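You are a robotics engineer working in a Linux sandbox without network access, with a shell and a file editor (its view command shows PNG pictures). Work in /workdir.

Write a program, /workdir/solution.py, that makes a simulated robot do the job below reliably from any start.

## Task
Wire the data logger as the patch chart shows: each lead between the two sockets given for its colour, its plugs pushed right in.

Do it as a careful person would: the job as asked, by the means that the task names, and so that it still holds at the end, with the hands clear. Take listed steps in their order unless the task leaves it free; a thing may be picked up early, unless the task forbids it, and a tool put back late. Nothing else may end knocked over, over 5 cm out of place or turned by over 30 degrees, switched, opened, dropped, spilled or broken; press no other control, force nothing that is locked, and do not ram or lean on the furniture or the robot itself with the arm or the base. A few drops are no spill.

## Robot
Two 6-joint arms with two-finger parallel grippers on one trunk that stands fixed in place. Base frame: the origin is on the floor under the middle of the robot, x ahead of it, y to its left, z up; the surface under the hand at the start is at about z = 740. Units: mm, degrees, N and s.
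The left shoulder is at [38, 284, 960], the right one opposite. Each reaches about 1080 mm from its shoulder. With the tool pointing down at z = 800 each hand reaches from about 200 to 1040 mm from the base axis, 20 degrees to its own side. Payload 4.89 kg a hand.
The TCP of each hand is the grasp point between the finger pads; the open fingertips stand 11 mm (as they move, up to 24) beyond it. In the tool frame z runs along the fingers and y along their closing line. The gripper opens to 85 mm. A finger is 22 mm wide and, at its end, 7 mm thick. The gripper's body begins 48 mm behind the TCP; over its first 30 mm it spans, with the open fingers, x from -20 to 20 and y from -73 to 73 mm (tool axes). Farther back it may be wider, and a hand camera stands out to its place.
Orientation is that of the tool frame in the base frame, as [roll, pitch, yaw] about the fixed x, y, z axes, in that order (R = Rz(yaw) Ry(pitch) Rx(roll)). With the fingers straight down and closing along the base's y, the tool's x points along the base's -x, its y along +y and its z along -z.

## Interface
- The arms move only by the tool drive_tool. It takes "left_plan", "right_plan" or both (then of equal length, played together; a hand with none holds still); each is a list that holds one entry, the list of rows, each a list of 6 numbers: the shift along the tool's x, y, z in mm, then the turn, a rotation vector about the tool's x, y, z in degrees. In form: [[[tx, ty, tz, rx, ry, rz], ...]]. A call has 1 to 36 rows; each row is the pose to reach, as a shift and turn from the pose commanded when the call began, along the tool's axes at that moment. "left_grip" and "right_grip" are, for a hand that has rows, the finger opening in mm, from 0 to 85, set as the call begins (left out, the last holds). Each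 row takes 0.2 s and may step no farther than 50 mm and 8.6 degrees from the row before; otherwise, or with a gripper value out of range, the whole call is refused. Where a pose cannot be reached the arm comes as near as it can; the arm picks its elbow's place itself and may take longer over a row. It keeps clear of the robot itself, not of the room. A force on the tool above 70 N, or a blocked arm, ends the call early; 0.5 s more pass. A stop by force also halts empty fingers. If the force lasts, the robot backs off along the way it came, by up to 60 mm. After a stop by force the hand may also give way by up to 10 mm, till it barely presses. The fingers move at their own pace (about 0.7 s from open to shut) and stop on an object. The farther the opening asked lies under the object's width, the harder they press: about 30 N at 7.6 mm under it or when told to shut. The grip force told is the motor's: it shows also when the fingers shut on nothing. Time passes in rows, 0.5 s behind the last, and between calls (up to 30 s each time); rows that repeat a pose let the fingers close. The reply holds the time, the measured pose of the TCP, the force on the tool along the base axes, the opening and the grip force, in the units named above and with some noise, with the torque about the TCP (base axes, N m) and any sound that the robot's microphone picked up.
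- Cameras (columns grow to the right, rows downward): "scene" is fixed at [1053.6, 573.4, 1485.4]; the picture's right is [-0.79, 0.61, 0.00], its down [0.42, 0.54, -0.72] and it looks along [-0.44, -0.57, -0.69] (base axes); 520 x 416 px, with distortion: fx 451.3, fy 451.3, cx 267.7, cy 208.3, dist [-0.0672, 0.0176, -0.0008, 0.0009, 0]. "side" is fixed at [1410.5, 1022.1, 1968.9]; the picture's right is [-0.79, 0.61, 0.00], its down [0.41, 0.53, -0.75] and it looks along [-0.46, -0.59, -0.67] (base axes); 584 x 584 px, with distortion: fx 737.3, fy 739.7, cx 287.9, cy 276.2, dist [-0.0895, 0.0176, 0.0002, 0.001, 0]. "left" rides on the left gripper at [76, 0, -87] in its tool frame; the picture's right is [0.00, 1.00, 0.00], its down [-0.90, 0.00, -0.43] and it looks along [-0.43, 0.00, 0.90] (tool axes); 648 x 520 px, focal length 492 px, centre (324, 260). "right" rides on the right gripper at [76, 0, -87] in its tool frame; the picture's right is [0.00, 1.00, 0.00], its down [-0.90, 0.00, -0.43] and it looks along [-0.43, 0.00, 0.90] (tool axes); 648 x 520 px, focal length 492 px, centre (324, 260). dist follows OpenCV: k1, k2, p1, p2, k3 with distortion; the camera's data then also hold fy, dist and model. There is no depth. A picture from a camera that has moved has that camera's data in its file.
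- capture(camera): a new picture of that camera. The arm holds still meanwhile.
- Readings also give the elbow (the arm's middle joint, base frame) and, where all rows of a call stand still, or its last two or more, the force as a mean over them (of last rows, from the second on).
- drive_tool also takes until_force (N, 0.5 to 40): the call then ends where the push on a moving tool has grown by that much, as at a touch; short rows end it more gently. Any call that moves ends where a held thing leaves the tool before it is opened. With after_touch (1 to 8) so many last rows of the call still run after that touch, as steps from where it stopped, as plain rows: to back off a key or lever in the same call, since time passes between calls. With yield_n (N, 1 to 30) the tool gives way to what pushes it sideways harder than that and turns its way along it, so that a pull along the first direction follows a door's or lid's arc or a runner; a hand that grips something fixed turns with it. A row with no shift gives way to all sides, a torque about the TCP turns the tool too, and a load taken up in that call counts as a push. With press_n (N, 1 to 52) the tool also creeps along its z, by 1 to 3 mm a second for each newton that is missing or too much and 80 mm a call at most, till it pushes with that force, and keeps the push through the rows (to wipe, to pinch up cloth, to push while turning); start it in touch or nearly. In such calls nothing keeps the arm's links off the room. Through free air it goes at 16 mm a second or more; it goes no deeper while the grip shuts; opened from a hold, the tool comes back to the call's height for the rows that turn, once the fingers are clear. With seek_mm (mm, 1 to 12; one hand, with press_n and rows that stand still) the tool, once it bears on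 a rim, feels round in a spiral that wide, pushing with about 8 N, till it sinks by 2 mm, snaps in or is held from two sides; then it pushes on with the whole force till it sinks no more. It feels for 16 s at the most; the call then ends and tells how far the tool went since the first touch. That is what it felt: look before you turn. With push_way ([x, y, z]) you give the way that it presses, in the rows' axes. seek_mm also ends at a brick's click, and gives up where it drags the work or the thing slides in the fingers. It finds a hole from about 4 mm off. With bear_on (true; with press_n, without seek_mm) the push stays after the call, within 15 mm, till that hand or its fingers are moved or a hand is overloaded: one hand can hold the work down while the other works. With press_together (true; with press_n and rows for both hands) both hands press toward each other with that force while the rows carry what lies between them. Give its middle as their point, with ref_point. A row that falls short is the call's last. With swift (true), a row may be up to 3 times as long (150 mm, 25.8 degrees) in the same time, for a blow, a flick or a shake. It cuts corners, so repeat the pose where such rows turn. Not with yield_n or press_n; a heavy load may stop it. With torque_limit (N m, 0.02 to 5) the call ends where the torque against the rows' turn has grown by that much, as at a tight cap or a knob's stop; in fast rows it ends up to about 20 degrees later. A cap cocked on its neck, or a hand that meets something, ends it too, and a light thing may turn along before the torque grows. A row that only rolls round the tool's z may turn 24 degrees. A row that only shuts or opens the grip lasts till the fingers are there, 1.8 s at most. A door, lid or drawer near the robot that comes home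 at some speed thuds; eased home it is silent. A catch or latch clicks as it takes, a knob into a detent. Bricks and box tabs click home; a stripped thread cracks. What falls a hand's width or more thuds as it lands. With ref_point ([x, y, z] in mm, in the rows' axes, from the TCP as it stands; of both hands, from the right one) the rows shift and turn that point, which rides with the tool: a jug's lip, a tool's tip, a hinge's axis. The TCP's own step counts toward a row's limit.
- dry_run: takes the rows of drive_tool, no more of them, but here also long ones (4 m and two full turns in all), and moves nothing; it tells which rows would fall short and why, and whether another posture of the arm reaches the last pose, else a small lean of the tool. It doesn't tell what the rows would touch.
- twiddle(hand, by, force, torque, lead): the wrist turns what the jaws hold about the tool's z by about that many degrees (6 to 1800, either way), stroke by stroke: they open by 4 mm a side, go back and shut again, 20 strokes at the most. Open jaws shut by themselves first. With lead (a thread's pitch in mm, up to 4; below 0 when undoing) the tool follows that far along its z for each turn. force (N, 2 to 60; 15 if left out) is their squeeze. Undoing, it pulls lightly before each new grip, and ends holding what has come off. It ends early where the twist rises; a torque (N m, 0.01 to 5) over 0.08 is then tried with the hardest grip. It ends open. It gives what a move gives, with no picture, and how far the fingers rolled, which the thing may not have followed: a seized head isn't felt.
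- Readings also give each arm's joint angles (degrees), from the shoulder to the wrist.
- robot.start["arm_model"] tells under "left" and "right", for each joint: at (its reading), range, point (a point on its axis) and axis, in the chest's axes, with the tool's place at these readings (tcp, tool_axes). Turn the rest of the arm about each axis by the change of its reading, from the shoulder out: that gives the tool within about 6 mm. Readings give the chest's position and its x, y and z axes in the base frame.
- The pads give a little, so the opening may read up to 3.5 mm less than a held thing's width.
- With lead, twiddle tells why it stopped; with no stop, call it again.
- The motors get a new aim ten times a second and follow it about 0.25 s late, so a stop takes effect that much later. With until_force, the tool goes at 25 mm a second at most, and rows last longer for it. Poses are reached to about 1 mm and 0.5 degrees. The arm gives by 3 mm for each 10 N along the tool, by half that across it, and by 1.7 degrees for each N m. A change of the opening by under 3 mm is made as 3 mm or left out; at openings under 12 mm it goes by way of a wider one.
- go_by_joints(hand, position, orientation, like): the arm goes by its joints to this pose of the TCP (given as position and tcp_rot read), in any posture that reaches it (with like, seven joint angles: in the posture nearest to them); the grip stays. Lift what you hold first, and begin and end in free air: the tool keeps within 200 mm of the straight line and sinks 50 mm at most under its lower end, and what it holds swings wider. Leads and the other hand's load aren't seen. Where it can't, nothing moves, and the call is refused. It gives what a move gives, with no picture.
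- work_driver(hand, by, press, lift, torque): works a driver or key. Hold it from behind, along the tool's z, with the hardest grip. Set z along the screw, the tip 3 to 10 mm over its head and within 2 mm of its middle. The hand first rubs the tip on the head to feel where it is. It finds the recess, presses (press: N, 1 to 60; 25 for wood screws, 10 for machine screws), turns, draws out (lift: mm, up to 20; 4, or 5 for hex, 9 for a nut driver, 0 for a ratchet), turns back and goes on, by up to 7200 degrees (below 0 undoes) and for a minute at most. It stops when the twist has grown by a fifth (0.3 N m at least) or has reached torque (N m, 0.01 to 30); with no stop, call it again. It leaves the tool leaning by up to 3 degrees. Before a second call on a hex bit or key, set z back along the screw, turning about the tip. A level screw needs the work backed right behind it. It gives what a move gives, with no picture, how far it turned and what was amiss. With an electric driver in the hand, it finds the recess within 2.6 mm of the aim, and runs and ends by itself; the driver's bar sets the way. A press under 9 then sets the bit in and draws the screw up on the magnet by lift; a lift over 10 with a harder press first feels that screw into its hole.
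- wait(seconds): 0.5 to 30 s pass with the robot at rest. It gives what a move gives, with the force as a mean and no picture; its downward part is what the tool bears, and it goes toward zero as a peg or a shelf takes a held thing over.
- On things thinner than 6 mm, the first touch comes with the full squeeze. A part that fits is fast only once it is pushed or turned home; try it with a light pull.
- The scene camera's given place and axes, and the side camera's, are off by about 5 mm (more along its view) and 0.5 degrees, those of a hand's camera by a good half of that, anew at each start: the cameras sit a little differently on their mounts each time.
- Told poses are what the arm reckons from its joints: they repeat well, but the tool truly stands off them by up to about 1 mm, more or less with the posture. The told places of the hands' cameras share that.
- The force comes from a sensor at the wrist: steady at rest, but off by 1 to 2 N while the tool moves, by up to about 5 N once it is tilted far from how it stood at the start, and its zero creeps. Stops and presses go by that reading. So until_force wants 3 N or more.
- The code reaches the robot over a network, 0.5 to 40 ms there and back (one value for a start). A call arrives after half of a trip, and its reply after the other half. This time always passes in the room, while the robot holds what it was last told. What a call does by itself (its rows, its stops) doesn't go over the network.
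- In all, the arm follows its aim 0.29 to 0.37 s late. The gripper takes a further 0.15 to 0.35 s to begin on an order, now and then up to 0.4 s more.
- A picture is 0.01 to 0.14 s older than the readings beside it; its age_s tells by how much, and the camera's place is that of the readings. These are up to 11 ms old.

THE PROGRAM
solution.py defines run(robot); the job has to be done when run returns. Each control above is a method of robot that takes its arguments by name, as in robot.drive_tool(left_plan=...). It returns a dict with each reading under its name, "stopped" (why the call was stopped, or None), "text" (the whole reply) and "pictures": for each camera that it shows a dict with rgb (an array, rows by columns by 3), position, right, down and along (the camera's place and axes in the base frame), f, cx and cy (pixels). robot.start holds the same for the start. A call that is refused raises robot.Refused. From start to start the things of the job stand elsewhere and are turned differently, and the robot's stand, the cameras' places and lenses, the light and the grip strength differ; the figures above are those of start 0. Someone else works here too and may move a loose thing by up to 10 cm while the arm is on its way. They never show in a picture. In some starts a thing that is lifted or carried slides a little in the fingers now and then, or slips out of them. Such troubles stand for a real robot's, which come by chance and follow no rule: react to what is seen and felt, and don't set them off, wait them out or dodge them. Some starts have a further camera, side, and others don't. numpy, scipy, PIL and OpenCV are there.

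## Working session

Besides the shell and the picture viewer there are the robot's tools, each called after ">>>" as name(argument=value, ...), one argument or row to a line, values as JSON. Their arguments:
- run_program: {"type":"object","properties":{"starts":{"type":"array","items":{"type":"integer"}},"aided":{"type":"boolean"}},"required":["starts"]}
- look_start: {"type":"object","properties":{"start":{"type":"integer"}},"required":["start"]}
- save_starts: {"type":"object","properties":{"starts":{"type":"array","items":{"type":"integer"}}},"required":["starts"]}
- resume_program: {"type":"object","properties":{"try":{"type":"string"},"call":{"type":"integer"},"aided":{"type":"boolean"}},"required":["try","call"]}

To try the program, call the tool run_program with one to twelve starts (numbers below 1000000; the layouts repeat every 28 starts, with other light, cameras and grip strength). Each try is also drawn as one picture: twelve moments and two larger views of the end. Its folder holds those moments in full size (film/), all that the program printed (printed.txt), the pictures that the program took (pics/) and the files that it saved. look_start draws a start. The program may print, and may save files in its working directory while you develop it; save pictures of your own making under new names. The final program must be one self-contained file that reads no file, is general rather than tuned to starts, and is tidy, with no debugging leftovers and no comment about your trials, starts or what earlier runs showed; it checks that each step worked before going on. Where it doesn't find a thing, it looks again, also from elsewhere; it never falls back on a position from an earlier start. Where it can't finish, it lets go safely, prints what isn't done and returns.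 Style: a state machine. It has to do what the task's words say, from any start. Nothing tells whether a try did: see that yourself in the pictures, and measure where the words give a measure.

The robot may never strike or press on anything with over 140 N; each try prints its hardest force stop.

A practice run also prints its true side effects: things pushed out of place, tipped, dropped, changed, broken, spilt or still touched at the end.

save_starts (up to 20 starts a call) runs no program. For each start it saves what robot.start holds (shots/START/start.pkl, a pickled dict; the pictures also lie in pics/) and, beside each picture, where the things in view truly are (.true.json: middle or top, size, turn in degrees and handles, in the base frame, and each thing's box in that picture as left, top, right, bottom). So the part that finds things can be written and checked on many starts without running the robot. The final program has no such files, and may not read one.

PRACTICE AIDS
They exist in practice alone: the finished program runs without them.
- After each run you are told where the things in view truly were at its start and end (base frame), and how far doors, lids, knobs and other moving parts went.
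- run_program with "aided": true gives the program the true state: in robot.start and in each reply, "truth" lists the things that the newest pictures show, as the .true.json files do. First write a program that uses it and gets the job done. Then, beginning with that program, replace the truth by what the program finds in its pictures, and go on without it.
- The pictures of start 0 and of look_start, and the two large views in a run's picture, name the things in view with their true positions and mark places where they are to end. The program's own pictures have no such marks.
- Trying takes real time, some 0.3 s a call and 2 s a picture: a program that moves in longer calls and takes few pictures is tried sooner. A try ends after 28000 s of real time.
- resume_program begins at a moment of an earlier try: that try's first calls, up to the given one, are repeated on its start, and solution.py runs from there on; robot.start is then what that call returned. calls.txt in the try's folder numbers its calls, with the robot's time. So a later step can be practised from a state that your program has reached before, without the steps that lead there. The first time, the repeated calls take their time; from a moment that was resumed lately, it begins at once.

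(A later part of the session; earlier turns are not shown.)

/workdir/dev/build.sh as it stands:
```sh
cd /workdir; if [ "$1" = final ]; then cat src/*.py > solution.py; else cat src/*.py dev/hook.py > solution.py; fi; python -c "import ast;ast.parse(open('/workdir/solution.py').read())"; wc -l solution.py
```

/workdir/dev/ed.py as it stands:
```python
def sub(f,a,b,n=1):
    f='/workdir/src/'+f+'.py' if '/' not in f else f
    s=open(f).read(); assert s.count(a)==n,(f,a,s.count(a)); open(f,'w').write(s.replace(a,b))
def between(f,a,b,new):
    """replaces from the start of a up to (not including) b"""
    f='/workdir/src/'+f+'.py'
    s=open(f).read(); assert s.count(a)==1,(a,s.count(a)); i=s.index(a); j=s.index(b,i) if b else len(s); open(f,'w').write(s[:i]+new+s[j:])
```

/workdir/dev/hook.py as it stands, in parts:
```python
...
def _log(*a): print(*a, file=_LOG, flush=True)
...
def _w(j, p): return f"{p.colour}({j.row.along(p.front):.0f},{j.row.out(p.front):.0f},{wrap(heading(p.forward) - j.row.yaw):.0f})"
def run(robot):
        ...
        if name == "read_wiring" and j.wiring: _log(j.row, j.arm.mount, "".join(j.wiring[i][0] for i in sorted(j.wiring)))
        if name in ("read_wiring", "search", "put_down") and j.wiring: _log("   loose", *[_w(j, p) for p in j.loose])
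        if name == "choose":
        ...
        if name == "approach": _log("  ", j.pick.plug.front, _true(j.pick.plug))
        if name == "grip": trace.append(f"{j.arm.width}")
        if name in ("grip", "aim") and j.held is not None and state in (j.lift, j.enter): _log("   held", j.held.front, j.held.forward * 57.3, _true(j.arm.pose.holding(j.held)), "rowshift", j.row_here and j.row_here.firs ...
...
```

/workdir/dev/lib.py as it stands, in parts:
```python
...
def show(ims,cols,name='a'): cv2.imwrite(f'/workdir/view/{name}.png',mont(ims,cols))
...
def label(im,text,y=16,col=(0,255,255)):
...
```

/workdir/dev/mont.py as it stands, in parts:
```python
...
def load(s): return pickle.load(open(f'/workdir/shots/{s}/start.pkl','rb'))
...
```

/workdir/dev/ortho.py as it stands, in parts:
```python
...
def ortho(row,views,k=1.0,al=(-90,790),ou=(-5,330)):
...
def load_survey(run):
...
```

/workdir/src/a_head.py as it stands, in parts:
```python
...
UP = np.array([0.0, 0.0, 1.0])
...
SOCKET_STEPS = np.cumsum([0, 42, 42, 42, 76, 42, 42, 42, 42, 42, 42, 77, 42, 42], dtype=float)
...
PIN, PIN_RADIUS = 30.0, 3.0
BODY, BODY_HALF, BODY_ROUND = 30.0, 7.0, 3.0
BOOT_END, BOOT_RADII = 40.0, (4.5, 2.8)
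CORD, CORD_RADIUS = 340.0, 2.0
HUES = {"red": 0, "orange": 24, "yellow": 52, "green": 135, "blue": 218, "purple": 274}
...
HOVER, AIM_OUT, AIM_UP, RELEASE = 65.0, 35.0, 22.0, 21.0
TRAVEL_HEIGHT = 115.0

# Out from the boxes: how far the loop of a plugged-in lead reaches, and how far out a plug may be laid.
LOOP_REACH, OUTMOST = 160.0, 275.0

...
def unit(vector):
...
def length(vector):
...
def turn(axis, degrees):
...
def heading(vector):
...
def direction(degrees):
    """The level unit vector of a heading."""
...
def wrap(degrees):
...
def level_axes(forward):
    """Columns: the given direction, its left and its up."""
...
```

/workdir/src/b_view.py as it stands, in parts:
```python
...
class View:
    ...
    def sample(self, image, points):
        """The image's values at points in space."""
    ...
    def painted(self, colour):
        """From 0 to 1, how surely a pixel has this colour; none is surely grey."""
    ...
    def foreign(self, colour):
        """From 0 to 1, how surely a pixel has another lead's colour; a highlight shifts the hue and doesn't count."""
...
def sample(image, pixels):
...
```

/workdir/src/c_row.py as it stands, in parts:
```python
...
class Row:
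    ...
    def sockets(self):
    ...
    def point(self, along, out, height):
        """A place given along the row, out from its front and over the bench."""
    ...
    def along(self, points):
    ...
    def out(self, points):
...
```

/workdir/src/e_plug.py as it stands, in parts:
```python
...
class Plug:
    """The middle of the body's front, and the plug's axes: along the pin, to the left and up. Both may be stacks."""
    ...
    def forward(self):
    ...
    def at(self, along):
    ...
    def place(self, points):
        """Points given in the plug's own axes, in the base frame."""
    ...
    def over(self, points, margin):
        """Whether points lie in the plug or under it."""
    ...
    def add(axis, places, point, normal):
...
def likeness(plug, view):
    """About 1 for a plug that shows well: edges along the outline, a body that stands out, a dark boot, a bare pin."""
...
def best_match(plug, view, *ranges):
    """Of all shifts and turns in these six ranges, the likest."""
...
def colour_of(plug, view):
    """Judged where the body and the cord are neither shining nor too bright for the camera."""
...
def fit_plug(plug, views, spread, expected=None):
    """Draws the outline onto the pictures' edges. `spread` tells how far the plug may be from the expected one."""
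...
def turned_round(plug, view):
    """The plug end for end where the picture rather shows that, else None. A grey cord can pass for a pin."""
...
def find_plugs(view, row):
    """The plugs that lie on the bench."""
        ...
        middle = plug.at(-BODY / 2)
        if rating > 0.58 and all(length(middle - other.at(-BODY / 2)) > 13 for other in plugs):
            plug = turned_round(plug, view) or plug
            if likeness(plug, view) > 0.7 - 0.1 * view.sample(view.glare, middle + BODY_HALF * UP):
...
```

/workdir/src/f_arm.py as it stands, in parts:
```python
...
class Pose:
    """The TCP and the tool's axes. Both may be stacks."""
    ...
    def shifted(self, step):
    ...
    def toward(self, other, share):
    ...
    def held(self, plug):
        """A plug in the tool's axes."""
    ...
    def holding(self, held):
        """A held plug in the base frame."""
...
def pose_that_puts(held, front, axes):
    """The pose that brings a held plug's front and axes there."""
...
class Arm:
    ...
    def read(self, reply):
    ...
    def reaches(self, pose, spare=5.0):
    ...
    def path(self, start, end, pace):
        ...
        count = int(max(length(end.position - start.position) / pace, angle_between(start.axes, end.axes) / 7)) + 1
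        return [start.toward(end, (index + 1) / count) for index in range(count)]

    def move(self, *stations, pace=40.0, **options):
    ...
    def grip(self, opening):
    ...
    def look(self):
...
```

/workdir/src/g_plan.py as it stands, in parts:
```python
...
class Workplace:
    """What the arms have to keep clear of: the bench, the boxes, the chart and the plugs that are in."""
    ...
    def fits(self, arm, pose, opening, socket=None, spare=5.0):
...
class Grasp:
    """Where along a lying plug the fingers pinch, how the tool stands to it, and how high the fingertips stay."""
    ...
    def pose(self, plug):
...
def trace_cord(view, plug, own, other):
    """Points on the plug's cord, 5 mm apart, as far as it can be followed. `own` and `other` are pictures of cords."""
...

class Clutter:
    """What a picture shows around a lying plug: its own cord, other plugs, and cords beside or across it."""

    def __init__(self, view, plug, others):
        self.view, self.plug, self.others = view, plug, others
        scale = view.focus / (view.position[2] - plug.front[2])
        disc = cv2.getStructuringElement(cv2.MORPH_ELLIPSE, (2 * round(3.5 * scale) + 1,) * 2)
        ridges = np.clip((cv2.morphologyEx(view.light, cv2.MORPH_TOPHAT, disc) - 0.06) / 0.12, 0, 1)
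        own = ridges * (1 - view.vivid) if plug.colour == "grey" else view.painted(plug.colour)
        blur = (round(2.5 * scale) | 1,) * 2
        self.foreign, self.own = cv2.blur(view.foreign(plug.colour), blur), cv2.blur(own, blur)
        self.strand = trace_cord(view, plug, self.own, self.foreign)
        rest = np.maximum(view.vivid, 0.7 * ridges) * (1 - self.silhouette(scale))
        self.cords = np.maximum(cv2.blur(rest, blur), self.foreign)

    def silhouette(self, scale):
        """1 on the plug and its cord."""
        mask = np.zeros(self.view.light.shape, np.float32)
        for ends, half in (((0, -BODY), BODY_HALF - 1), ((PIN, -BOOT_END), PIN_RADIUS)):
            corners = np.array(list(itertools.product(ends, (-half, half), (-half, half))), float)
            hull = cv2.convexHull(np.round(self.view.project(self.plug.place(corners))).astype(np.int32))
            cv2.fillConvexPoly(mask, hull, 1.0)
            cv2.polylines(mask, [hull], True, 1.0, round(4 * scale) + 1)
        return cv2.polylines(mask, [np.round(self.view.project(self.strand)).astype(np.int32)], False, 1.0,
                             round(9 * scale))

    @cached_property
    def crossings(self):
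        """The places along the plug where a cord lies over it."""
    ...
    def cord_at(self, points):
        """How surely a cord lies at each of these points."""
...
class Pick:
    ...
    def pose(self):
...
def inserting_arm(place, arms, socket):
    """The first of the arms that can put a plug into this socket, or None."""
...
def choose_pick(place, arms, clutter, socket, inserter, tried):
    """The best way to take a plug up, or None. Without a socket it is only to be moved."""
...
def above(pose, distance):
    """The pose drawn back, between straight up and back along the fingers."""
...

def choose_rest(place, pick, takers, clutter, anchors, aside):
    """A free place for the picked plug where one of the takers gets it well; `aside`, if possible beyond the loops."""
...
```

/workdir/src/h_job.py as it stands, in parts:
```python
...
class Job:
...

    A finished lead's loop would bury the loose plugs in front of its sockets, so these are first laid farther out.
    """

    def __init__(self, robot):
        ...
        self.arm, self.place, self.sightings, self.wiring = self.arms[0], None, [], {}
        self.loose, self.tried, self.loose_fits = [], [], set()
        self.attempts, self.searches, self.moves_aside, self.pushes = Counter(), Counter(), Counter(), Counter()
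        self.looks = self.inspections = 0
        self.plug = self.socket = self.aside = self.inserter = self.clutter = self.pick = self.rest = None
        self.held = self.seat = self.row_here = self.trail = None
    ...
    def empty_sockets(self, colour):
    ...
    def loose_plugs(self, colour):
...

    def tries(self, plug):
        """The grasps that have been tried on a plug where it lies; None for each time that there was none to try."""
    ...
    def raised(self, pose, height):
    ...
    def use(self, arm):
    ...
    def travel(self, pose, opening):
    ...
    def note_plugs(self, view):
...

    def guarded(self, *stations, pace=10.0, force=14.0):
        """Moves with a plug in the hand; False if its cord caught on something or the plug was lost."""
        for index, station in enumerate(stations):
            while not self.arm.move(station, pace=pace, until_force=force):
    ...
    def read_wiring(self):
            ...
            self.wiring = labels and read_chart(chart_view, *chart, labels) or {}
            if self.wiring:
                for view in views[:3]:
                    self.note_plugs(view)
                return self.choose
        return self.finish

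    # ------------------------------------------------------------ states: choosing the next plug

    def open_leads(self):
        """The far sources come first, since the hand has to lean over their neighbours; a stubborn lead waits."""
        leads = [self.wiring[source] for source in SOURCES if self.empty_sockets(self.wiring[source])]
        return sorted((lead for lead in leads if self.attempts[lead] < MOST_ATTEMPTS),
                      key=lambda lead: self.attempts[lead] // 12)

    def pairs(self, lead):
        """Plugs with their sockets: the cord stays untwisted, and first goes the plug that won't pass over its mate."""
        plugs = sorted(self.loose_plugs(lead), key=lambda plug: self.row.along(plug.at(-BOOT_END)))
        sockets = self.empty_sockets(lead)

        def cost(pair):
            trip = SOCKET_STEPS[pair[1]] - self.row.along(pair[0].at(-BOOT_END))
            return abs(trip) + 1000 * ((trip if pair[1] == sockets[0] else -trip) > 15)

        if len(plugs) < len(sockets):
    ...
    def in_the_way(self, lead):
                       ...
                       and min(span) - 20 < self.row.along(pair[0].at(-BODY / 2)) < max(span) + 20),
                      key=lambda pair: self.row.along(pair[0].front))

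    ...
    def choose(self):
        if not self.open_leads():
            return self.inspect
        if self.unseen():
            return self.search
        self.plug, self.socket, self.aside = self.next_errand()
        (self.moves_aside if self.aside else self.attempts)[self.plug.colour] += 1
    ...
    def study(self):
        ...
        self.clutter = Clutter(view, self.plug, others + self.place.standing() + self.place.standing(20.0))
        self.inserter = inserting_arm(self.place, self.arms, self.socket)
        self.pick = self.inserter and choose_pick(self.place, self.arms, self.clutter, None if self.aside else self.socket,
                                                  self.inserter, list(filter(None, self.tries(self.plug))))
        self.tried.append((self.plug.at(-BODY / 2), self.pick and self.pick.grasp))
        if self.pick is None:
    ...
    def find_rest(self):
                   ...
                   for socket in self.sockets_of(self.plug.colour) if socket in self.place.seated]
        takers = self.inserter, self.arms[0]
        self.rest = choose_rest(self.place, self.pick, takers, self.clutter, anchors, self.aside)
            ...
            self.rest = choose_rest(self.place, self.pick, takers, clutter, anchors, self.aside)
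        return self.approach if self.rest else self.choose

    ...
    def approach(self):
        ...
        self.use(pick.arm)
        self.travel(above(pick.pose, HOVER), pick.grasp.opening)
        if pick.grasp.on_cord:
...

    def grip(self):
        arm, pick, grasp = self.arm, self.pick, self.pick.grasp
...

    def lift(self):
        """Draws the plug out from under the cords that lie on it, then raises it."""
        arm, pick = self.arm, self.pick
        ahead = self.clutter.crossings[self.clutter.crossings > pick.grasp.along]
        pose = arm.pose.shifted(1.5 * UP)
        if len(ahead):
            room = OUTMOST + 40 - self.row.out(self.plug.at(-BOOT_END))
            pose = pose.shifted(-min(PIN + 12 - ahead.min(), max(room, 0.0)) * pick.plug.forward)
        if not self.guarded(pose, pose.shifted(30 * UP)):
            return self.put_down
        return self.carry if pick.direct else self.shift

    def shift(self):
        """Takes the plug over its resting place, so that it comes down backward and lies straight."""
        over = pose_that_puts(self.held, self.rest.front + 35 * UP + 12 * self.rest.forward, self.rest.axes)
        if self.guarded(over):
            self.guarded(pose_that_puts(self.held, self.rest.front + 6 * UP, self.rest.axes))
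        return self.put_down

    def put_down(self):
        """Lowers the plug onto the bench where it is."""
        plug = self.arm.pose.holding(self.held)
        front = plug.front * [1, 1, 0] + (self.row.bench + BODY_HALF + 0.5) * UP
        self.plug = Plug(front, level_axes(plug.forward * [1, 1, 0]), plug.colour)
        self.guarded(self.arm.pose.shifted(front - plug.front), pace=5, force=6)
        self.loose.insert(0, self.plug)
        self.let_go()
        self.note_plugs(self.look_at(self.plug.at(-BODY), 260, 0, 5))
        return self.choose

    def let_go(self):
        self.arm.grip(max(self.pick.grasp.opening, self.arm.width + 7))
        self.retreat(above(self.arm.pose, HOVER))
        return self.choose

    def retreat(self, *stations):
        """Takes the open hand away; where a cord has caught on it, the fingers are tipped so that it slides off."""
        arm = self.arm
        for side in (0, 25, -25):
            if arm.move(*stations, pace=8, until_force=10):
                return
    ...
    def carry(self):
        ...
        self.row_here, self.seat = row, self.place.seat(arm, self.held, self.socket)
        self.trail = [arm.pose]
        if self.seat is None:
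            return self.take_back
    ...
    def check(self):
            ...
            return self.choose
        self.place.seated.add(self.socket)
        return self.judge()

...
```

```bash
cd /workdir && python dev/ortho.py 014 0,1,4,6,7,11,14,15 && ls runs | tr '\n' ' ' | cut -c1-3000
```

```text
003_start0 004_start0 005_start0 006_start1 006_start17 006_start20 006_start22 006_start26 006_start4 006_start7 006_start8 007_start0 008_start10 008_start2 008_start3 008_start5 008_start6 008_start9 009_start0 009_start1 010_start0 010_start1 010_start2 010_start3 010_start4 010_start7 011_start4 012_start4 013_start10 013_start11 013_start12 013_start17 013_start2 013_start20 013_start3 013_start4 013_start5 013_start6 013_start8 013_start9 014_start0 014_start1 014_start11 014_start14 014_start15 014_start16 014_start18 014_start19 014_start20 014_start4 014_start6 014_start7 015_start11 015_start15 015_start4 015_start7 
```

View /workdir/view/a.png

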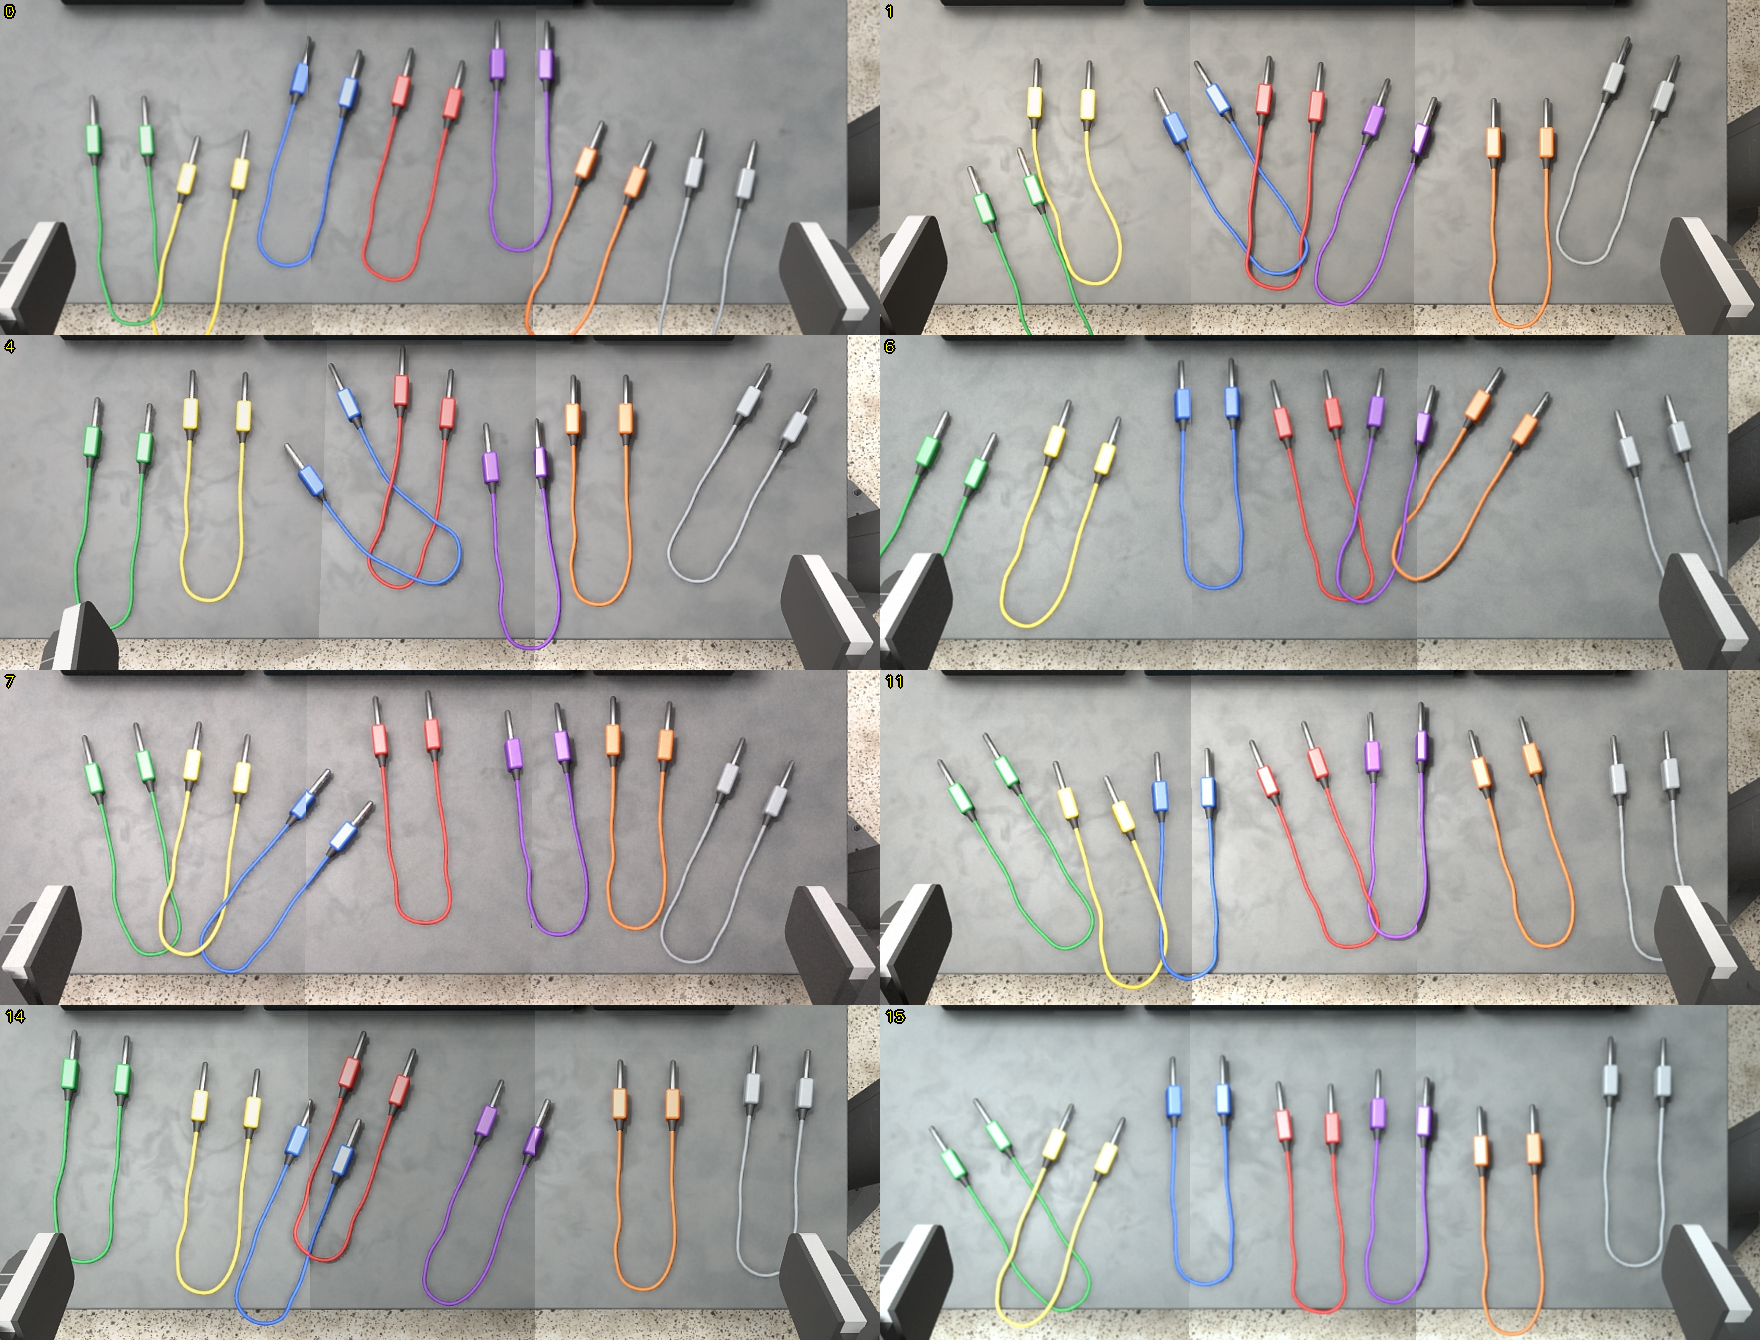

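```bash
cd /workdir && cat > /tmp/e.py <<'EOF'
exec(open('/workdir/dev/ed.py').read())
between('g_plan','''class Clutter:''','''    def silhouette''','''class Clutter:
    """What a picture shows around a lying plug: its own cord, other plugs, and cords beside or across it."""

    def __init__(self, view, plug, others=()):
        self.view, self.plug, self.others = view, plug, others
        self.scale = scale = view.focus / (view.position[2] - plug.front[2])
        disc = cv2.getStructuringElement(cv2.MORPH_ELLIPSE, (2 * round(3.5 * scale) + 1,) * 2)
        ridges = np.clip((cv2.morphologyEx(view.light, cv2.MORPH_TOPHAT, disc) - 0.06) / 0.12, 0, 1)
        self.foreign = self.thick(view.foreign(plug.colour))
        self.own = self.thick(ridges * (1 - view.vivid) if plug.colour == "grey" else view.painted(plug.colour))
        self.strand = trace_cord(view, plug, self.own, self.foreign)
        rest = np.maximum(view.vivid, 0.7 * ridges) * (1 - self.silhouette(scale))
        self.cords = np.maximum(self.thick(rest), self.foreign)

    def thick(self, image):
        """Weakens what is thinner than a cord."""
        return cv2.blur(image, (round(2.5 * self.scale) | 1,) * 2)

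    def touching(self, row):
        """The colours of the cords that cross the plug's cord."""
        seen = np.flatnonzero(self.view.sample(self.own, self.strand) > 0.5)
        strand = self.strand[:seen.max(initial=0) + 1]
        around = strand[:, None] + 3.5 * direction(np.arange(0, 360, 30))
        around = around[row.out(around) < BENCH_EDGE + 30]
        return {colour for colour in HUES if colour != self.plug.colour and len(around)
                and self.view.sample(self.thick(self.view.painted(colour)) * self.foreign, around).max() > 0.6}

''')
sub('a_head','''# Out from the boxes: how far the loop of a plugged-in lead reaches, and how far out a plug may be laid.
LOOP_REACH, OUTMOST = 160.0, 275.0''','''# Out from the boxes: how far the loop of a plugged-in lead reaches, how far out a plug may be laid, the bench's edge.
LOOP_REACH, OUTMOST, BENCH_EDGE = 160.0, 275.0, 300.0''')
EOF
python /tmp/e.py
cat > dev/t_touch.py <<'EOF'
exec(open('/workdir/dev/ortho.py').read().split("if __name__")[0])
ims=[]
for s in sys.argv[1].split(','):
    row,views=load_survey(f'014_start{s}');im=ortho(row,views[:3],1.0);pairs=set();seen=[];t=time.time()
    for v in views[:3]:
        for p in find_plugs(v,row):
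            c=Clutter(v,p);pairs|={''.join(sorted((p.colour[:3],o[:3]),key=str)) for o in c.touching(row)}
            if all(length(p.front-q.front)>10 for q in seen): seen.append(p)
            for q in c.strand: cv2.circle(im,(int(row.along(q)+90),int(row.out(q)+5)),1,(255,0,255),-1)
    print(s,len(seen),Counter(p.colour for p in seen).most_common()[::6],sorted(pairs),round(time.time()-t,1))
    ims.append(label(im,s))
show(ims[-8:],2)
EOF
python dev/t_touch.py 0,1,4,6,7,11,14,15,16,18,19,20
```

```text
0 14 [('yellow', 2), ('grey', 2)] ['greyel'] 6.1
1 14 [('blue', 2), ('grey', 2)] ['blured', 'greyel'] 5.7
4 14 [('blue', 2), ('grey', 2)] ['blured', 'purred'] 5.9
6 14 [('red', 2), ('grey', 2)] ['orapur', 'purred'] 5.7
7 14 [('yellow', 2), ('grey', 2)] ['bluyel', 'greyel'] 7.8
11 14 [('blue', 2), ('grey', 2)] ['bluyel', 'purred'] 6.7
14 14 [('yellow', 2), ('grey', 2)] ['blured'] 6.1
15 14 [('red', 2), ('grey', 2)] ['greyel'] 6.3
16 14 [('red', 2), ('grey', 2)] ['orapur', 'orared'] 6.3
18 14 [('blue', 2), ('grey', 2)] [] 6.0
19 14 [('red', 2), ('grey', 2)] ['bluyel'] 5.9
20 15 [('yellow', 3), ('grey', 2)] ['greyel'] 5.8
```

View /workdir/view/a.png

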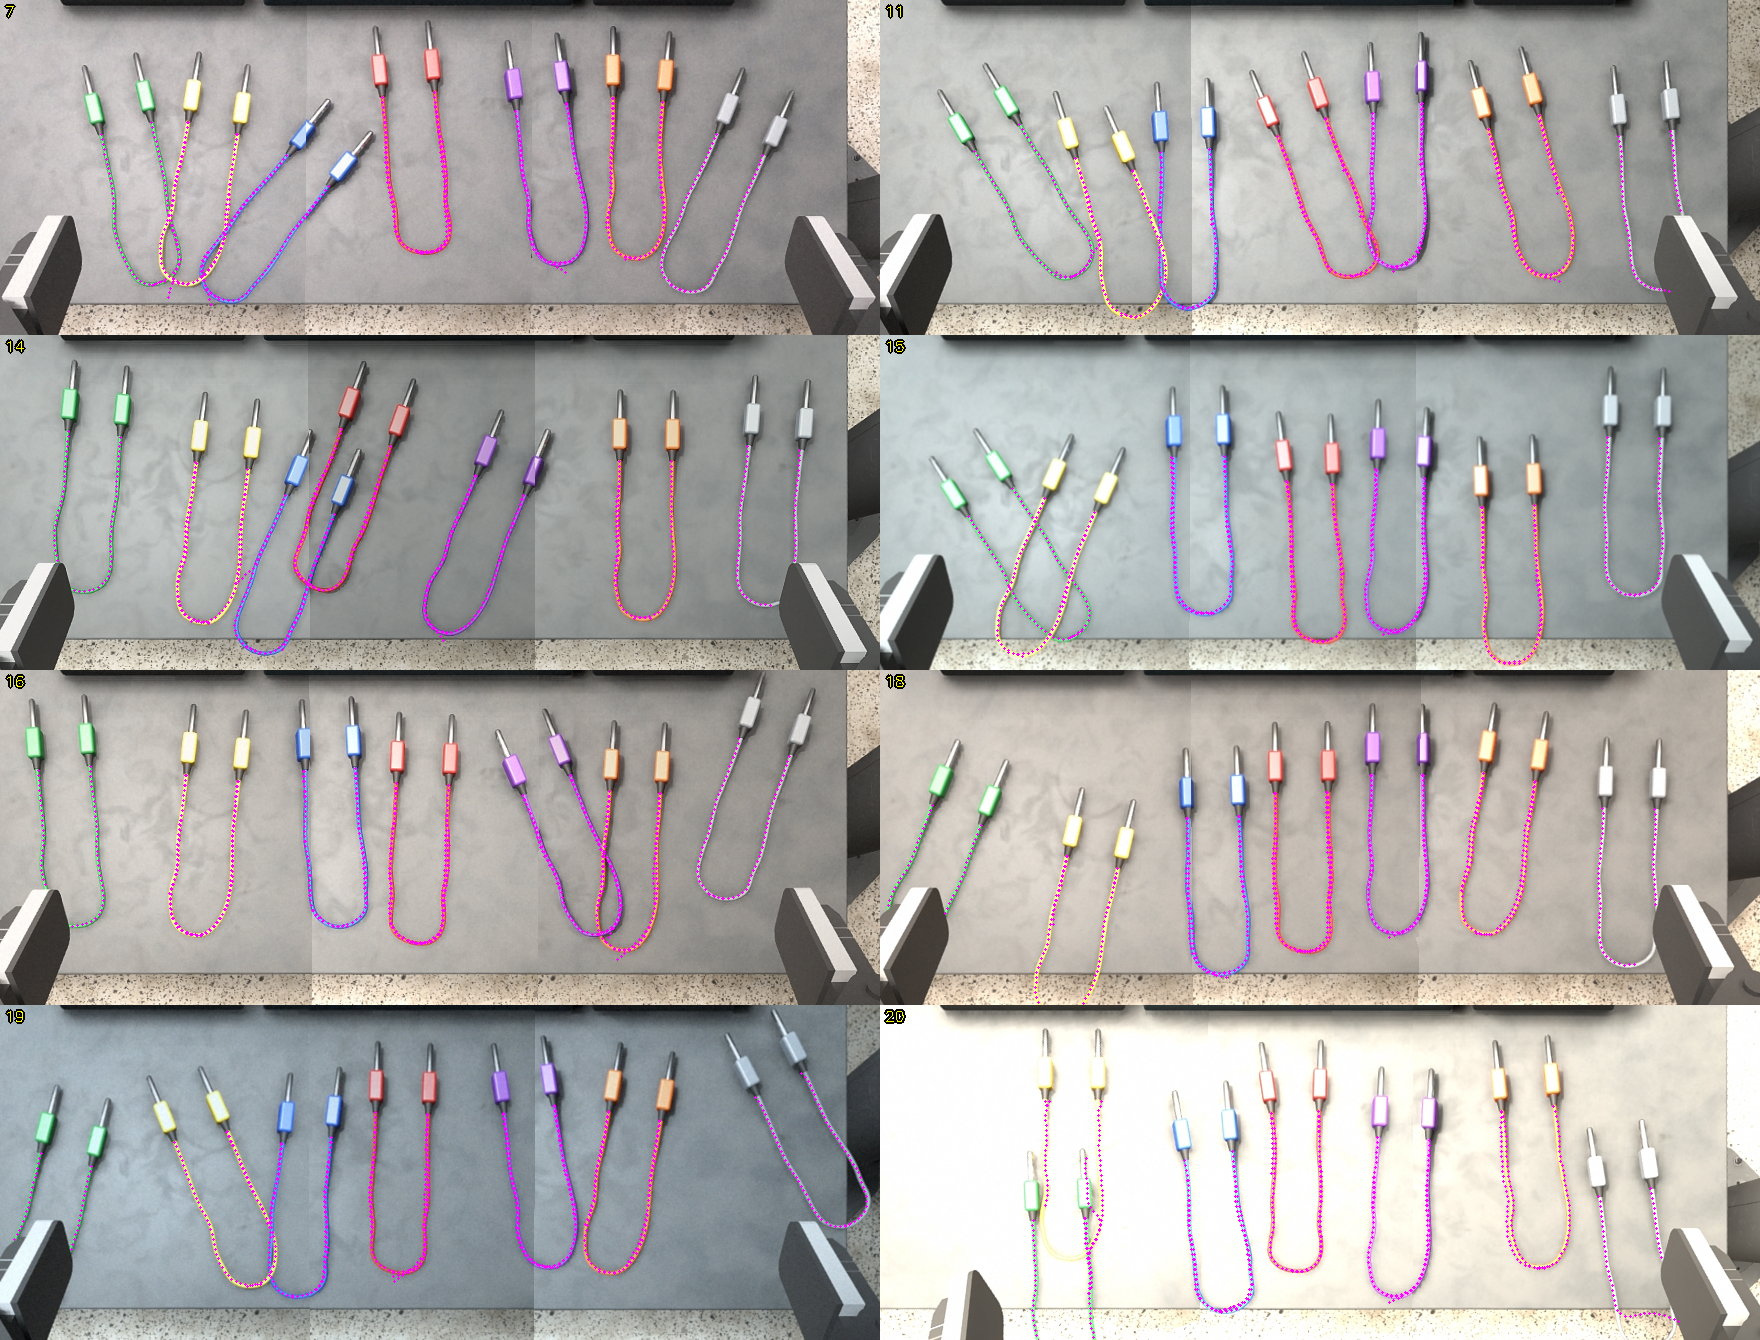

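```bash
cd /workdir && cat > /tmp/e.py <<'EOF'
exec(open('/workdir/dev/ed.py').read())
sub('a_head','''TRAVEL_HEIGHT = 115.0
''','''
# Over the bench: the empty hand on its way, and the cord's end when a lead hangs free.
TRAVEL_HEIGHT, HANG_HEIGHT = 115.0, 480.0
''')
sub('e_plug','''        if rating > 0.58 and all(length(middle - other.at(-BODY / 2)) > 13 for other in plugs):
''','''        if rating > 0.58 and not any(length(middle - other.at(-BODY / 2)) < 13 or other.over(plug.at(-BODY - 5), 5.0)
                                     for other in plugs):
''')
sub('f_arm','''        return [start.toward(end, (index + 1) / count) for index in range(count)]
''','''        return [self.drawn_in(start.toward(end, index / count)) for index in range(1, count)] + [end]

    def drawn_in(self, pose):
        """The pose, or the nearest one within reach."""
        posture = self.posture(pose)
        return pose.shifted(max(2.0 - posture.spare, 0.0) * unit(self.shoulder - posture.joints[1]))
''')
sub('g_plan','''.max() > 0.6}''','''.max() > 0.7}''')
between('g_plan','def choose_rest(',None,'''def resting_places(row, alongs, outs, yaws):
    """Plugs lying at all these places, and a row (along, out, yaw) for each."""
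    steps = np.array(list(itertools.product(alongs, outs, yaws)), float)
    axes = level_axes(direction(row.yaw + steps[:, 2]))
    return Plug(row.point(steps[:, :1], steps[:, 1:2] + BODY, BODY_HALF) + BODY * axes[..., 0], axes), steps.T


def stretch_costs(rests, takers):
    """How hard plugs are to reach for the takers, of whom the first is preferred."""
    poses = pose_that_puts(Grasp(-21, 22).held(Plug(np.zeros(3), np.eye(3))), rests.front, rests.axes)
    return np.min([np.where(taker.reaches(poses), 3.0 * rank + np.maximum(70 - taker.posture(poses).spare, 0) / 50,
                            np.inf) for rank, taker in enumerate(takers)], axis=0)


def clutter_costs(rests, clutter):
    """What lies where these plugs would lie, where the fingers would land, and where their cords would run."""
    def patch(xs, ys):
        return rests.place(np.array(list(itertools.product(np.arange(*xs, 3), np.arange(*ys, 3), [-4.0]))))

    costs = (3 * clutter.cord_at(patch((-34, -4), (-21, 22))).max(axis=-1)
             + 2 * clutter.cord_at(patch((-43, 31), (-6, 7))).max(axis=-1)
             + 1.5 * clutter.view.sample(clutter.foreign, patch((-90, -43), (-3, 4))).max(axis=-1))
    spine = np.array([(x, 0, 0) for x in np.arange(-BOOT_END, PIN + 1, 10)])
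    for other in clutter.others:
        apart = np.linalg.norm(rests.place(spine)[:, :, None] - other.place(spine), axis=-1).min(axis=(1, 2))
        costs += np.clip(42 - apart, 0, 25) / 3
    return costs


def choose_rest(place, pick, takers, clutter, anchors, waiting):
    """A free place for the picked plug where one of the takers gets it well, or None.

    A plug that is laid aside goes beyond the loops, near its mate, and leaves room for those `waiting` on its left.
    """
    row, plug = place.row, clutter.plug
    here = row.along(plug.at(-BODY))
    alongs = here + np.arange(-760, 761, 8)
    rests, (along, out, yaw) = resting_places(row, alongs[(alongs > -60) & (alongs < min(here + 240, 710))],
                                              (70, 100, 130, 160, 190, 212, 230), (0, 15, -15, 35, -35, 65, -65))
    poses = pose_that_puts(pick.grasp.held(pick.plug), rests.front + UP, rests.axes)
    swing = np.abs(pick.arm.posture(poses).twist - pick.arm.posture(pick.pose).twist)
    good = place.fits(pick.arm, poses, RELEASE) & (row.out(rests.at(-BOOT_END)) < OUTMOST) & (swing < 170)
    costs = stretch_costs(rests, takers)
    if waiting is None:
        costs = 4 * costs + np.abs(out - 160) / 200
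    else:
        leftmost = np.min(along[good & (out == 212) & (np.abs(yaw) < 40) & (costs < 1.2)], initial=here + 100)
        costs += np.abs(out - 212) / 100 + 5.0 * (row.out(rests.at(PIN)) < LOOP_REACH + 15)
        costs += np.maximum(leftmost + 44 * waiting - along, 0) / 15
    for mate in (other for other in clutter.others if other.colour == plug.colour):
        costs += (out > 180) * np.maximum(np.abs(along - row.along(mate.at(-BODY))) - 110, 0) / 20
    for anchor in anchors:
        good &= np.linalg.norm(rests.at(-BOOT_END) - anchor, axis=1) < CORD - 50
    costs += swing / 200 + np.abs(along - here) / 50 + (yaw / 50) ** 2 + clutter_costs(rests, clutter)
    costs = np.where(good, costs, np.inf)
    return replace(rests.pick(costs.argmin()), colour=plug.colour) if np.isfinite(costs.min()) else None


def choose_landing(row, takers, clutter, first, second):
    """A roomy place for a dangling plug, near its own socket and on that side of its mate's."""
    rests, (along, out, _) = resting_places(row, np.arange(0, 680, 8), (100, 130, 160, 190, 205), (0, 30, -30))
    first, second = SOCKET_STEPS[[first, second]]
    costs = 1.5 * np.minimum(stretch_costs(rests, takers), 10) + clutter_costs(rests, clutter)
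    costs += np.abs(out - 170) / 100 + np.abs(along - second) / 100
    costs += np.maximum(np.hypot(along - first, out) - (CORD - 70), 0) / 20
    costs += np.maximum(60 - (along - first) * np.sign(second - first), 0) / 50
    return replace(rests.pick(3 * costs.reshape(-1, 3).mean(axis=1).argmin()), colour=clutter.plug.colour)


def hanging_pose(place, arm, held, point, way=0.0):
    """The pose, nose up, that lets a held plug's cord hang from a point; turned and shifted as the reach asks."""
    shift, yaw, nose = np.array(list(itertools.product(range(0, 300, 20), (-35, 0, 20, 35, 50), (25, 40, 0))), float).T
    axes = level_axes(direction(place.row.yaw + yaw)) @ Rotation.from_euler("y", -nose[:, None], True).as_matrix()
    poses = pose_that_puts(held, point + np.outer(shift, place.row.rightward) + (BOOT_END + 25) * axes[..., 0], axes)
    costs = 3 * shift + np.abs(yaw - way) + np.abs(nose - 25) + 1e4 * ~place.fits(arm, poses, 2 * BODY_HALF, spare=10)
    return poses.pick(costs.argmin())
''')
sub('h_job','''    A finished lead's loop would bury the loose plugs in front of its sockets, so these are first laid farther out.
''','''    A finished lead's loop would bury the loose plugs in front of its sockets, so these are first laid farther out.
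    A lead that crosses another may be hooked into it, so it is lifted free on the way to its first socket.
''')
between('h_job','''        self.loose, self.tried, self.loose_fits''','''        self.plug = self.socket''','''        self.loose, self.tried, self.loose_fits, self.contacts, self.far_sockets = [], [], set(), set(), set()
        self.attempts, self.searches, self.moves_aside, self.draws, self.pushes = (Counter() for _ in range(5))
        self.looks, self.inspections, self.stirred = 0, 0, True
''')
sub('h_job','''    def tries(self, plug):''','''    def entangled(self, colour):
        """Whether a lead has to be lifted free, and still can be."""
        return (any(colour in pair for pair in self.contacts) and len(self.empty_sockets(colour)) == 2
                and self.draws[colour] < 3)

    def tries(self, plug):''')
sub('h_job','''        for index, station in enumerate(stations):''','''        for station in stations:''')
sub('h_job','''            if self.wiring:
                for view in views[:3]:
                    self.note_plugs(view)
                return self.choose
        return self.finish
''','''            if self.wiring:
                for view in views[:3]:
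                    self.note_plugs(view)
                return self.survey
        return self.finish

    def survey(self):
        """Looks down on the loose leads, for their plugs and for where their cords cross."""
        self.use(self.arms[0])
        for along in (560, 320, 80):
            if any(abs(self.row.along(plug.front) - along) < 180 for plug in self.loose) or not self.place.seated:
                view = self.look_at(self.row.point(along, 170, 0), 400, 0, 8)
                for plug in self.note_plugs(view):
                    self.note_contacts(Clutter(view, plug))
        self.far_sockets = {socket for socket in set(self.wiring) - self.place.seated
                            if inserting_arm(self.place, self.arms[:1], socket) is None}
        self.stirred = False
        return self.choose
''')
sub('h_job','''    def guarded(self''','''    def note_contacts(self, clutter):
        self.contacts |= {frozenset((clutter.plug.colour, other)) for other in clutter.touching(self.row)}

    def guarded(self''')
sub('h_job','''            return abs(trip) + 1000 * ((trip if pair[1] == sockets[0] else -trip) > 15)
''','''            passes = (trip if pair[1] == sockets[0] else -trip) > 15 and not self.entangled(lead)
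            return abs(trip) + 1000 * passes + 500 * (pair[1] in self.far_sockets)
''')
sub('h_job','''key=lambda pair: self.row.along(pair[0].front))''','''key=lambda pair: -self.row.along(pair[0].front))''')
sub('h_job','''            return self.inspect
        if self.unseen():''','''            return self.inspect
        if self.stirred:
            return self.survey
        if self.unseen():''')
between('h_job','''        self.inserter = inserting_arm(self.place, self.arms, self.socket)''','''        self.tried.append''','''        self.note_contacts(self.clutter)
        self.inserter = inserting_arm(self.place, self.arms, self.socket)
        socket, tried = None if self.aside else self.socket, list(filter(None, self.tries(self.plug)))
        self.pick = self.inserter and choose_pick(self.place, self.arms, self.clutter, socket, self.inserter, tried)
''')
between('h_job','''        takers = self.inserter, self.arms[0]''','''        return self.approach if self.rest''','''        takers, waiting = (self.inserter, self.arms[0]), None
        if self.aside:
            queue = [self.row.along(plug.front) for plug, _ in self.in_the_way(self.open_leads()[0])]
            takers, waiting = self.arms[:1], sum(along < self.row.along(self.plug.front) for along in queue)
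        self.rest = choose_rest(self.place, self.pick, takers, self.clutter, anchors, waiting)
        if self.rest:
            view = self.look_at(self.row.point(self.row.along(self.rest.front), 200, 0), 320, 0, 0)
            clutter = Clutter(view, self.plug, self.clutter.others)
            self.rest = choose_rest(self.place, self.pick, takers, clutter, anchors, waiting)
''')
between('h_job','''        self.travel(above(pick.pose, HOVER), pick.grasp.opening)''','''    def grip(self):''','''        hover = above(pick.pose, HOVER)
        if not self.travel(hover, pick.grasp.opening) or length(self.arm.pose.position - hover.position) > 15:
            return self.choose
        if pick.grasp.on_cord:
            return self.grip
        view = self.arm.look()
        plug = best_match(pick.plug, view, np.arange(-6, 7, 2), np.arange(-4.5, 5, 1.5), [0], [0], (0, 6), (-5, 0, 5))
        pick.plug = plug = fit_plug(plug, [view], (3, 3, 0.5, 0.1, 2, 6))
        if likeness(plug, view) < 0.42 or colour_of(plug, view) != plug.colour or turned_round(plug, view):
            return self.choose
        return self.grip

''')
between('h_job','''    def lift(self):''','''    def shift(self):''','''    def lift(self):
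        """Draws the plug out from under the cords that lie on it and raises it; what stays on the pin is tipped off."""
        arm, pick = self.arm, self.pick
        ahead = self.clutter.crossings[self.clutter.crossings > pick.grasp.along]
        start, needed = arm.pose.shifted(1.5 * UP), PIN + 12 - ahead.min() if len(ahead) else 0.0
        back = np.clip(OUTMOST + 40 - self.row.out(self.plug.at(-BOOT_END)), 0.0, needed)
        if not self.guarded(start.shifted(-back * pick.plug.forward)):
            back = 0.0
            self.guarded(start)
        if not self.guarded(arm.pose.shifted(30 * UP)):
            return self.put_down
        self.trail = [arm.pose]
        tipped = Pose(arm.pose.position + 25 * UP, turn(arm.pose.axes[:, 1], -40) @ arm.pose.axes)
        if back < needed - 10 and self.place.fits(arm, tipped, 2 * BODY_HALF):
            self.guarded(tipped, self.trail[0])
        if not pick.direct:
            return self.shift
        return self.draw_out if self.entangled(self.plug.colour) and arm is self.arms[0] else self.carry

    def hang(self, along, out, height, way=0.0):
        return self.guarded(hanging_pose(self.place, self.arm, self.held, self.row.point(along, out, height), way))

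    def draw_out(self):
        """Lifts the lead by this plug until it hangs free of the cords that it crossed."""
        colour = self.plug.colour
        self.draws[colour] += 1
        self.stirred = True
        along = np.mean([self.row.along(plug.at(-BOOT_END)) for plug in (self.plug, *self.loose_plugs(colour))])
        if not all(self.hang(along, 170, height) for height in (200, 350, HANG_HEIGHT)):
            return self.take_back
        self.contacts = {pair for pair in self.contacts if colour not in pair}
        return self.land

    def land(self):
        """Looks for room and lowers the dangling plug there: onto its pin, then tipped outward, the cord in a bow."""
        row, colour = self.row, self.plug.colour
        second = next(socket for socket in self.empty_sockets(colour) if socket != self.socket)
        side = 1 if SOCKET_STEPS[second] < 400 else -1
        self.hang(SOCKET_STEPS[second] + 240 * side, 280, HANG_HEIGHT, way=35 * side)
        self.loose = [plug for plug in self.loose if plug.colour != colour]
        takers = self.arms[::-1] if second in self.far_sockets else self.arms[:1]
        mate = choose_landing(row, takers, Clutter(self.arm.look(), self.plug, self.loose), self.socket, second)
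        self.loose.append(mate)
        along, out = row.along(mate.front), row.out(mate.front)
        side = np.sign(SOCKET_STEPS[self.socket] - along)
        path = ((0, -40, HANG_HEIGHT), (0, -40, 420), (0, -10, 370), (0, 50, 300), (30, 90, 220), (110, 70, 150))
        if all(self.hang(along + side * aside, out + outward, height) for aside, outward, height in path):
            return self.carry
        return self.take_back

''')
sub('h_job','''        self.arm.grip(max(self.pick.grasp.opening, self.arm.width + 7))
        self.retreat(above(self.arm.pose, HOVER))
        return self.choose
''','''        """Opens and draws back; far enough to feel a cord on the fingers, where they held more than a plug's body."""
        arm = self.arm
        clean = self.pick.grasp.on_body and abs(arm.width - 2 * BODY_HALF) < 1.2
        arm.grip(max(self.pick.grasp.opening, arm.width + 7))
        self.retreat(above(arm.pose, HOVER))
        high = arm.drawn_in(Pose(self.raised(arm.pose, 240).position, arm.pose.axes))
        if not clean and self.place.fits(arm, high, arm.width, spare=0.0):
            self.retreat(high)
        return self.choose
''')
sub('h_job','''        self.trail = [arm.pose]
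        if self.seat is None:''','''        if self.seat is None:''')
sub('h_job','''        self.place.seated.add(self.socket)
        return self.judge()''','''        self.stirred |= self.empty_sockets(self.plug.colour) == [self.socket]
        self.place.seated.add(self.socket)
        return self.judge()''')
sub('/workdir/dev/hook.py','''if name in ("read_wiring", "search", "put_down") and j.wiring: _log("   loose", *[_w(j, p) for p in j.loose])''','''if name in ("read_wiring", "search", "put_down", "survey", "land") and j.wiring: _log("   loose", *[_w(j, p) for p in j.loose], "contacts", ["/".join(p) for p in j.contacts], j.far_sockets)''')
sub('/workdir/dev/hook.py','''        if name == "grip": trace''','''        if name == "land": trace.append(_w(j, j.loose[-1]))
        if name == "grip": trace''')
EOF
python /tmp/e.py && sh dev/build.sh && python dev/fake.py 2 60; awk 'length>120' src/*.py
```

```text
1867 solution.pyfind read surv sear sear sear 
#61 6~ blue(252,117,-19): stud 
#63 6~ blue(252,117,-19): stud 
#65 6~ blue(252,117,-19): stud 
#67 6~ blue(252,117,-19): stud 
#69 6~ blue(252,117,-19): stud 
#71 6~ blue(252,117,-19): stud 
#73 6~ blue(252,117,-19): stud 
#75 6~ blue(252,117,-19): stud 
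#77 6~ blue(252,117,-19): stud 
#79 4~ yellow(145,62,-14): stud rest l(-21,30,0,0,1.3)>(138,212,0) appr grip 14.0 lift shif put_ 
#98 4~ yellow(145,62,-14): stud rest l(23,8,0,0,1.3)>(138,212,0) appr grip 14.0 let_ 
#110 4~ yellow(145,62,-14): stud rest l(-12,22,-15,0,1.3)>(138,212,0) appr grip 14.0 lift shif put_ 
#129 1~ yellow(95,50,-14): stud rest l(-21,30,15,0,1.3)>(88,212,0) appr grip 14.0 lift shif put_ 
#148 1~ yellow(95,50,-14): stud rest l(-12,22,15,0,1.3)>(88,212,0) appr
```

```bash
cd /workdir && sed -i 's/turn(arm.pose.axes\[:, 1\], -40) @ arm.pose.axes/turn(pick.plug.axes[:, 1], 40) @ arm.pose.axes/' src/h_job.py && sh dev/build.sh && cat > /tmp/t.py <<'EOF'
exec(open('/workdir/dev/ortho.py').read().split("if __name__")[0])
class R: start=pickle.load(open('/workdir/shots/4/start.pkl','rb'))
arms=Arm(R,'left'),Arm(R,'right')
for s in (4,11):
    row,views=load_survey(f'014_start{s}');place=Workplace(row)
    held=Grasp(-21,30).held(Plug(np.zeros(3),np.eye(3)))
    for a,o,h,w in ((0,170,200,0),(0,170,480,0),(100,170,480,0),(280,280,480,35),(700,170,480,0),(417,280,480,-35),(100,130,420,0),(0,240,150,0),(690,240,150,0)):
        t=time.time();p=hanging_pose(place,arms[0],held,row.point(a,o,h),w);pl=p.holding(held);e=pl.at(-65)
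        print(s,a,o,h,'->',round(row.along(e)),round(row.out(e)),round(wrap(heading(pl.forward)-row.yaw)),round(np.degrees(np.arcsin(pl.forward[2]))),place.fits(arms[0],p,14),round(time.time()-t,2))
    print({k for k in range(14) if inserting_arm(place,arms[:1],k) is None})
    v=views[0];P=find_plugs(v,row);c=Clutter(v,P[0],P[1:])
    for tk,f,sec in((arms[:1],0,5),(arms[::-1],5,0),(arms[::-1],4,1)):
        t=time.time();m=choose_landing(row,tk,c,f,sec);print('landing',row.along(m.front),row.out(m.front),time.time()-t)
EOF
python /tmp/t.py
```

```text
1867 solution.py
4 0 170 200 -> 40 170 35 25 True 0.01
4 0 170 480 -> 100 170 35 40 True 0.01
4 100 170 480 -> 100 170 35 40 True 0.01
4 280 280 480 -> 280 280 35 25 True 0.01
4 700 170 480 -> 700 170 0 25 True 0.01
4 417 280 480 -> 417 280 -35 25 True 0.01
4 100 130 420 -> 100 130 35 40 True 0.01
4 0 240 150 -> 0 240 50 25 True 0.01
4 690 240 150 -> 690 240 0 0 True 0.01
{0, 1}
landing 216.0 159.99999999999997 0.10867738723754883
landing 208.0 159.99999999999997 0.09908032417297363
landing 208.0 159.99999999999997 0.10327720642089844
11 0 170 200 -> 0 170 20 25 True 0.01
11 0 170 480 -> 0 170 35 40 True 0.01
11 100 170 480 -> 100 170 20 25 True 0.01
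11 280 280 480 -> 280 280 35 25 True 0.02
11 700 170 480 -> 700 170 0 25 True 0.01
11 417 280 480 -> 417 280 -35 25 True 0.01
11 100 130 420 -> 100 130 0 40 True 0.02
11 0 240 150 -> 0 240 20 25 True 0.01
11 690 240 150 -> 690 240 -35 25 True 0.01
set()
landing 232.0 160.00000000000003 0.0988616943359375
landing 232.0 160.00000000000003 0.10877060890197754
landing 232.0 160.00000000000003 0.20235252380371094
```

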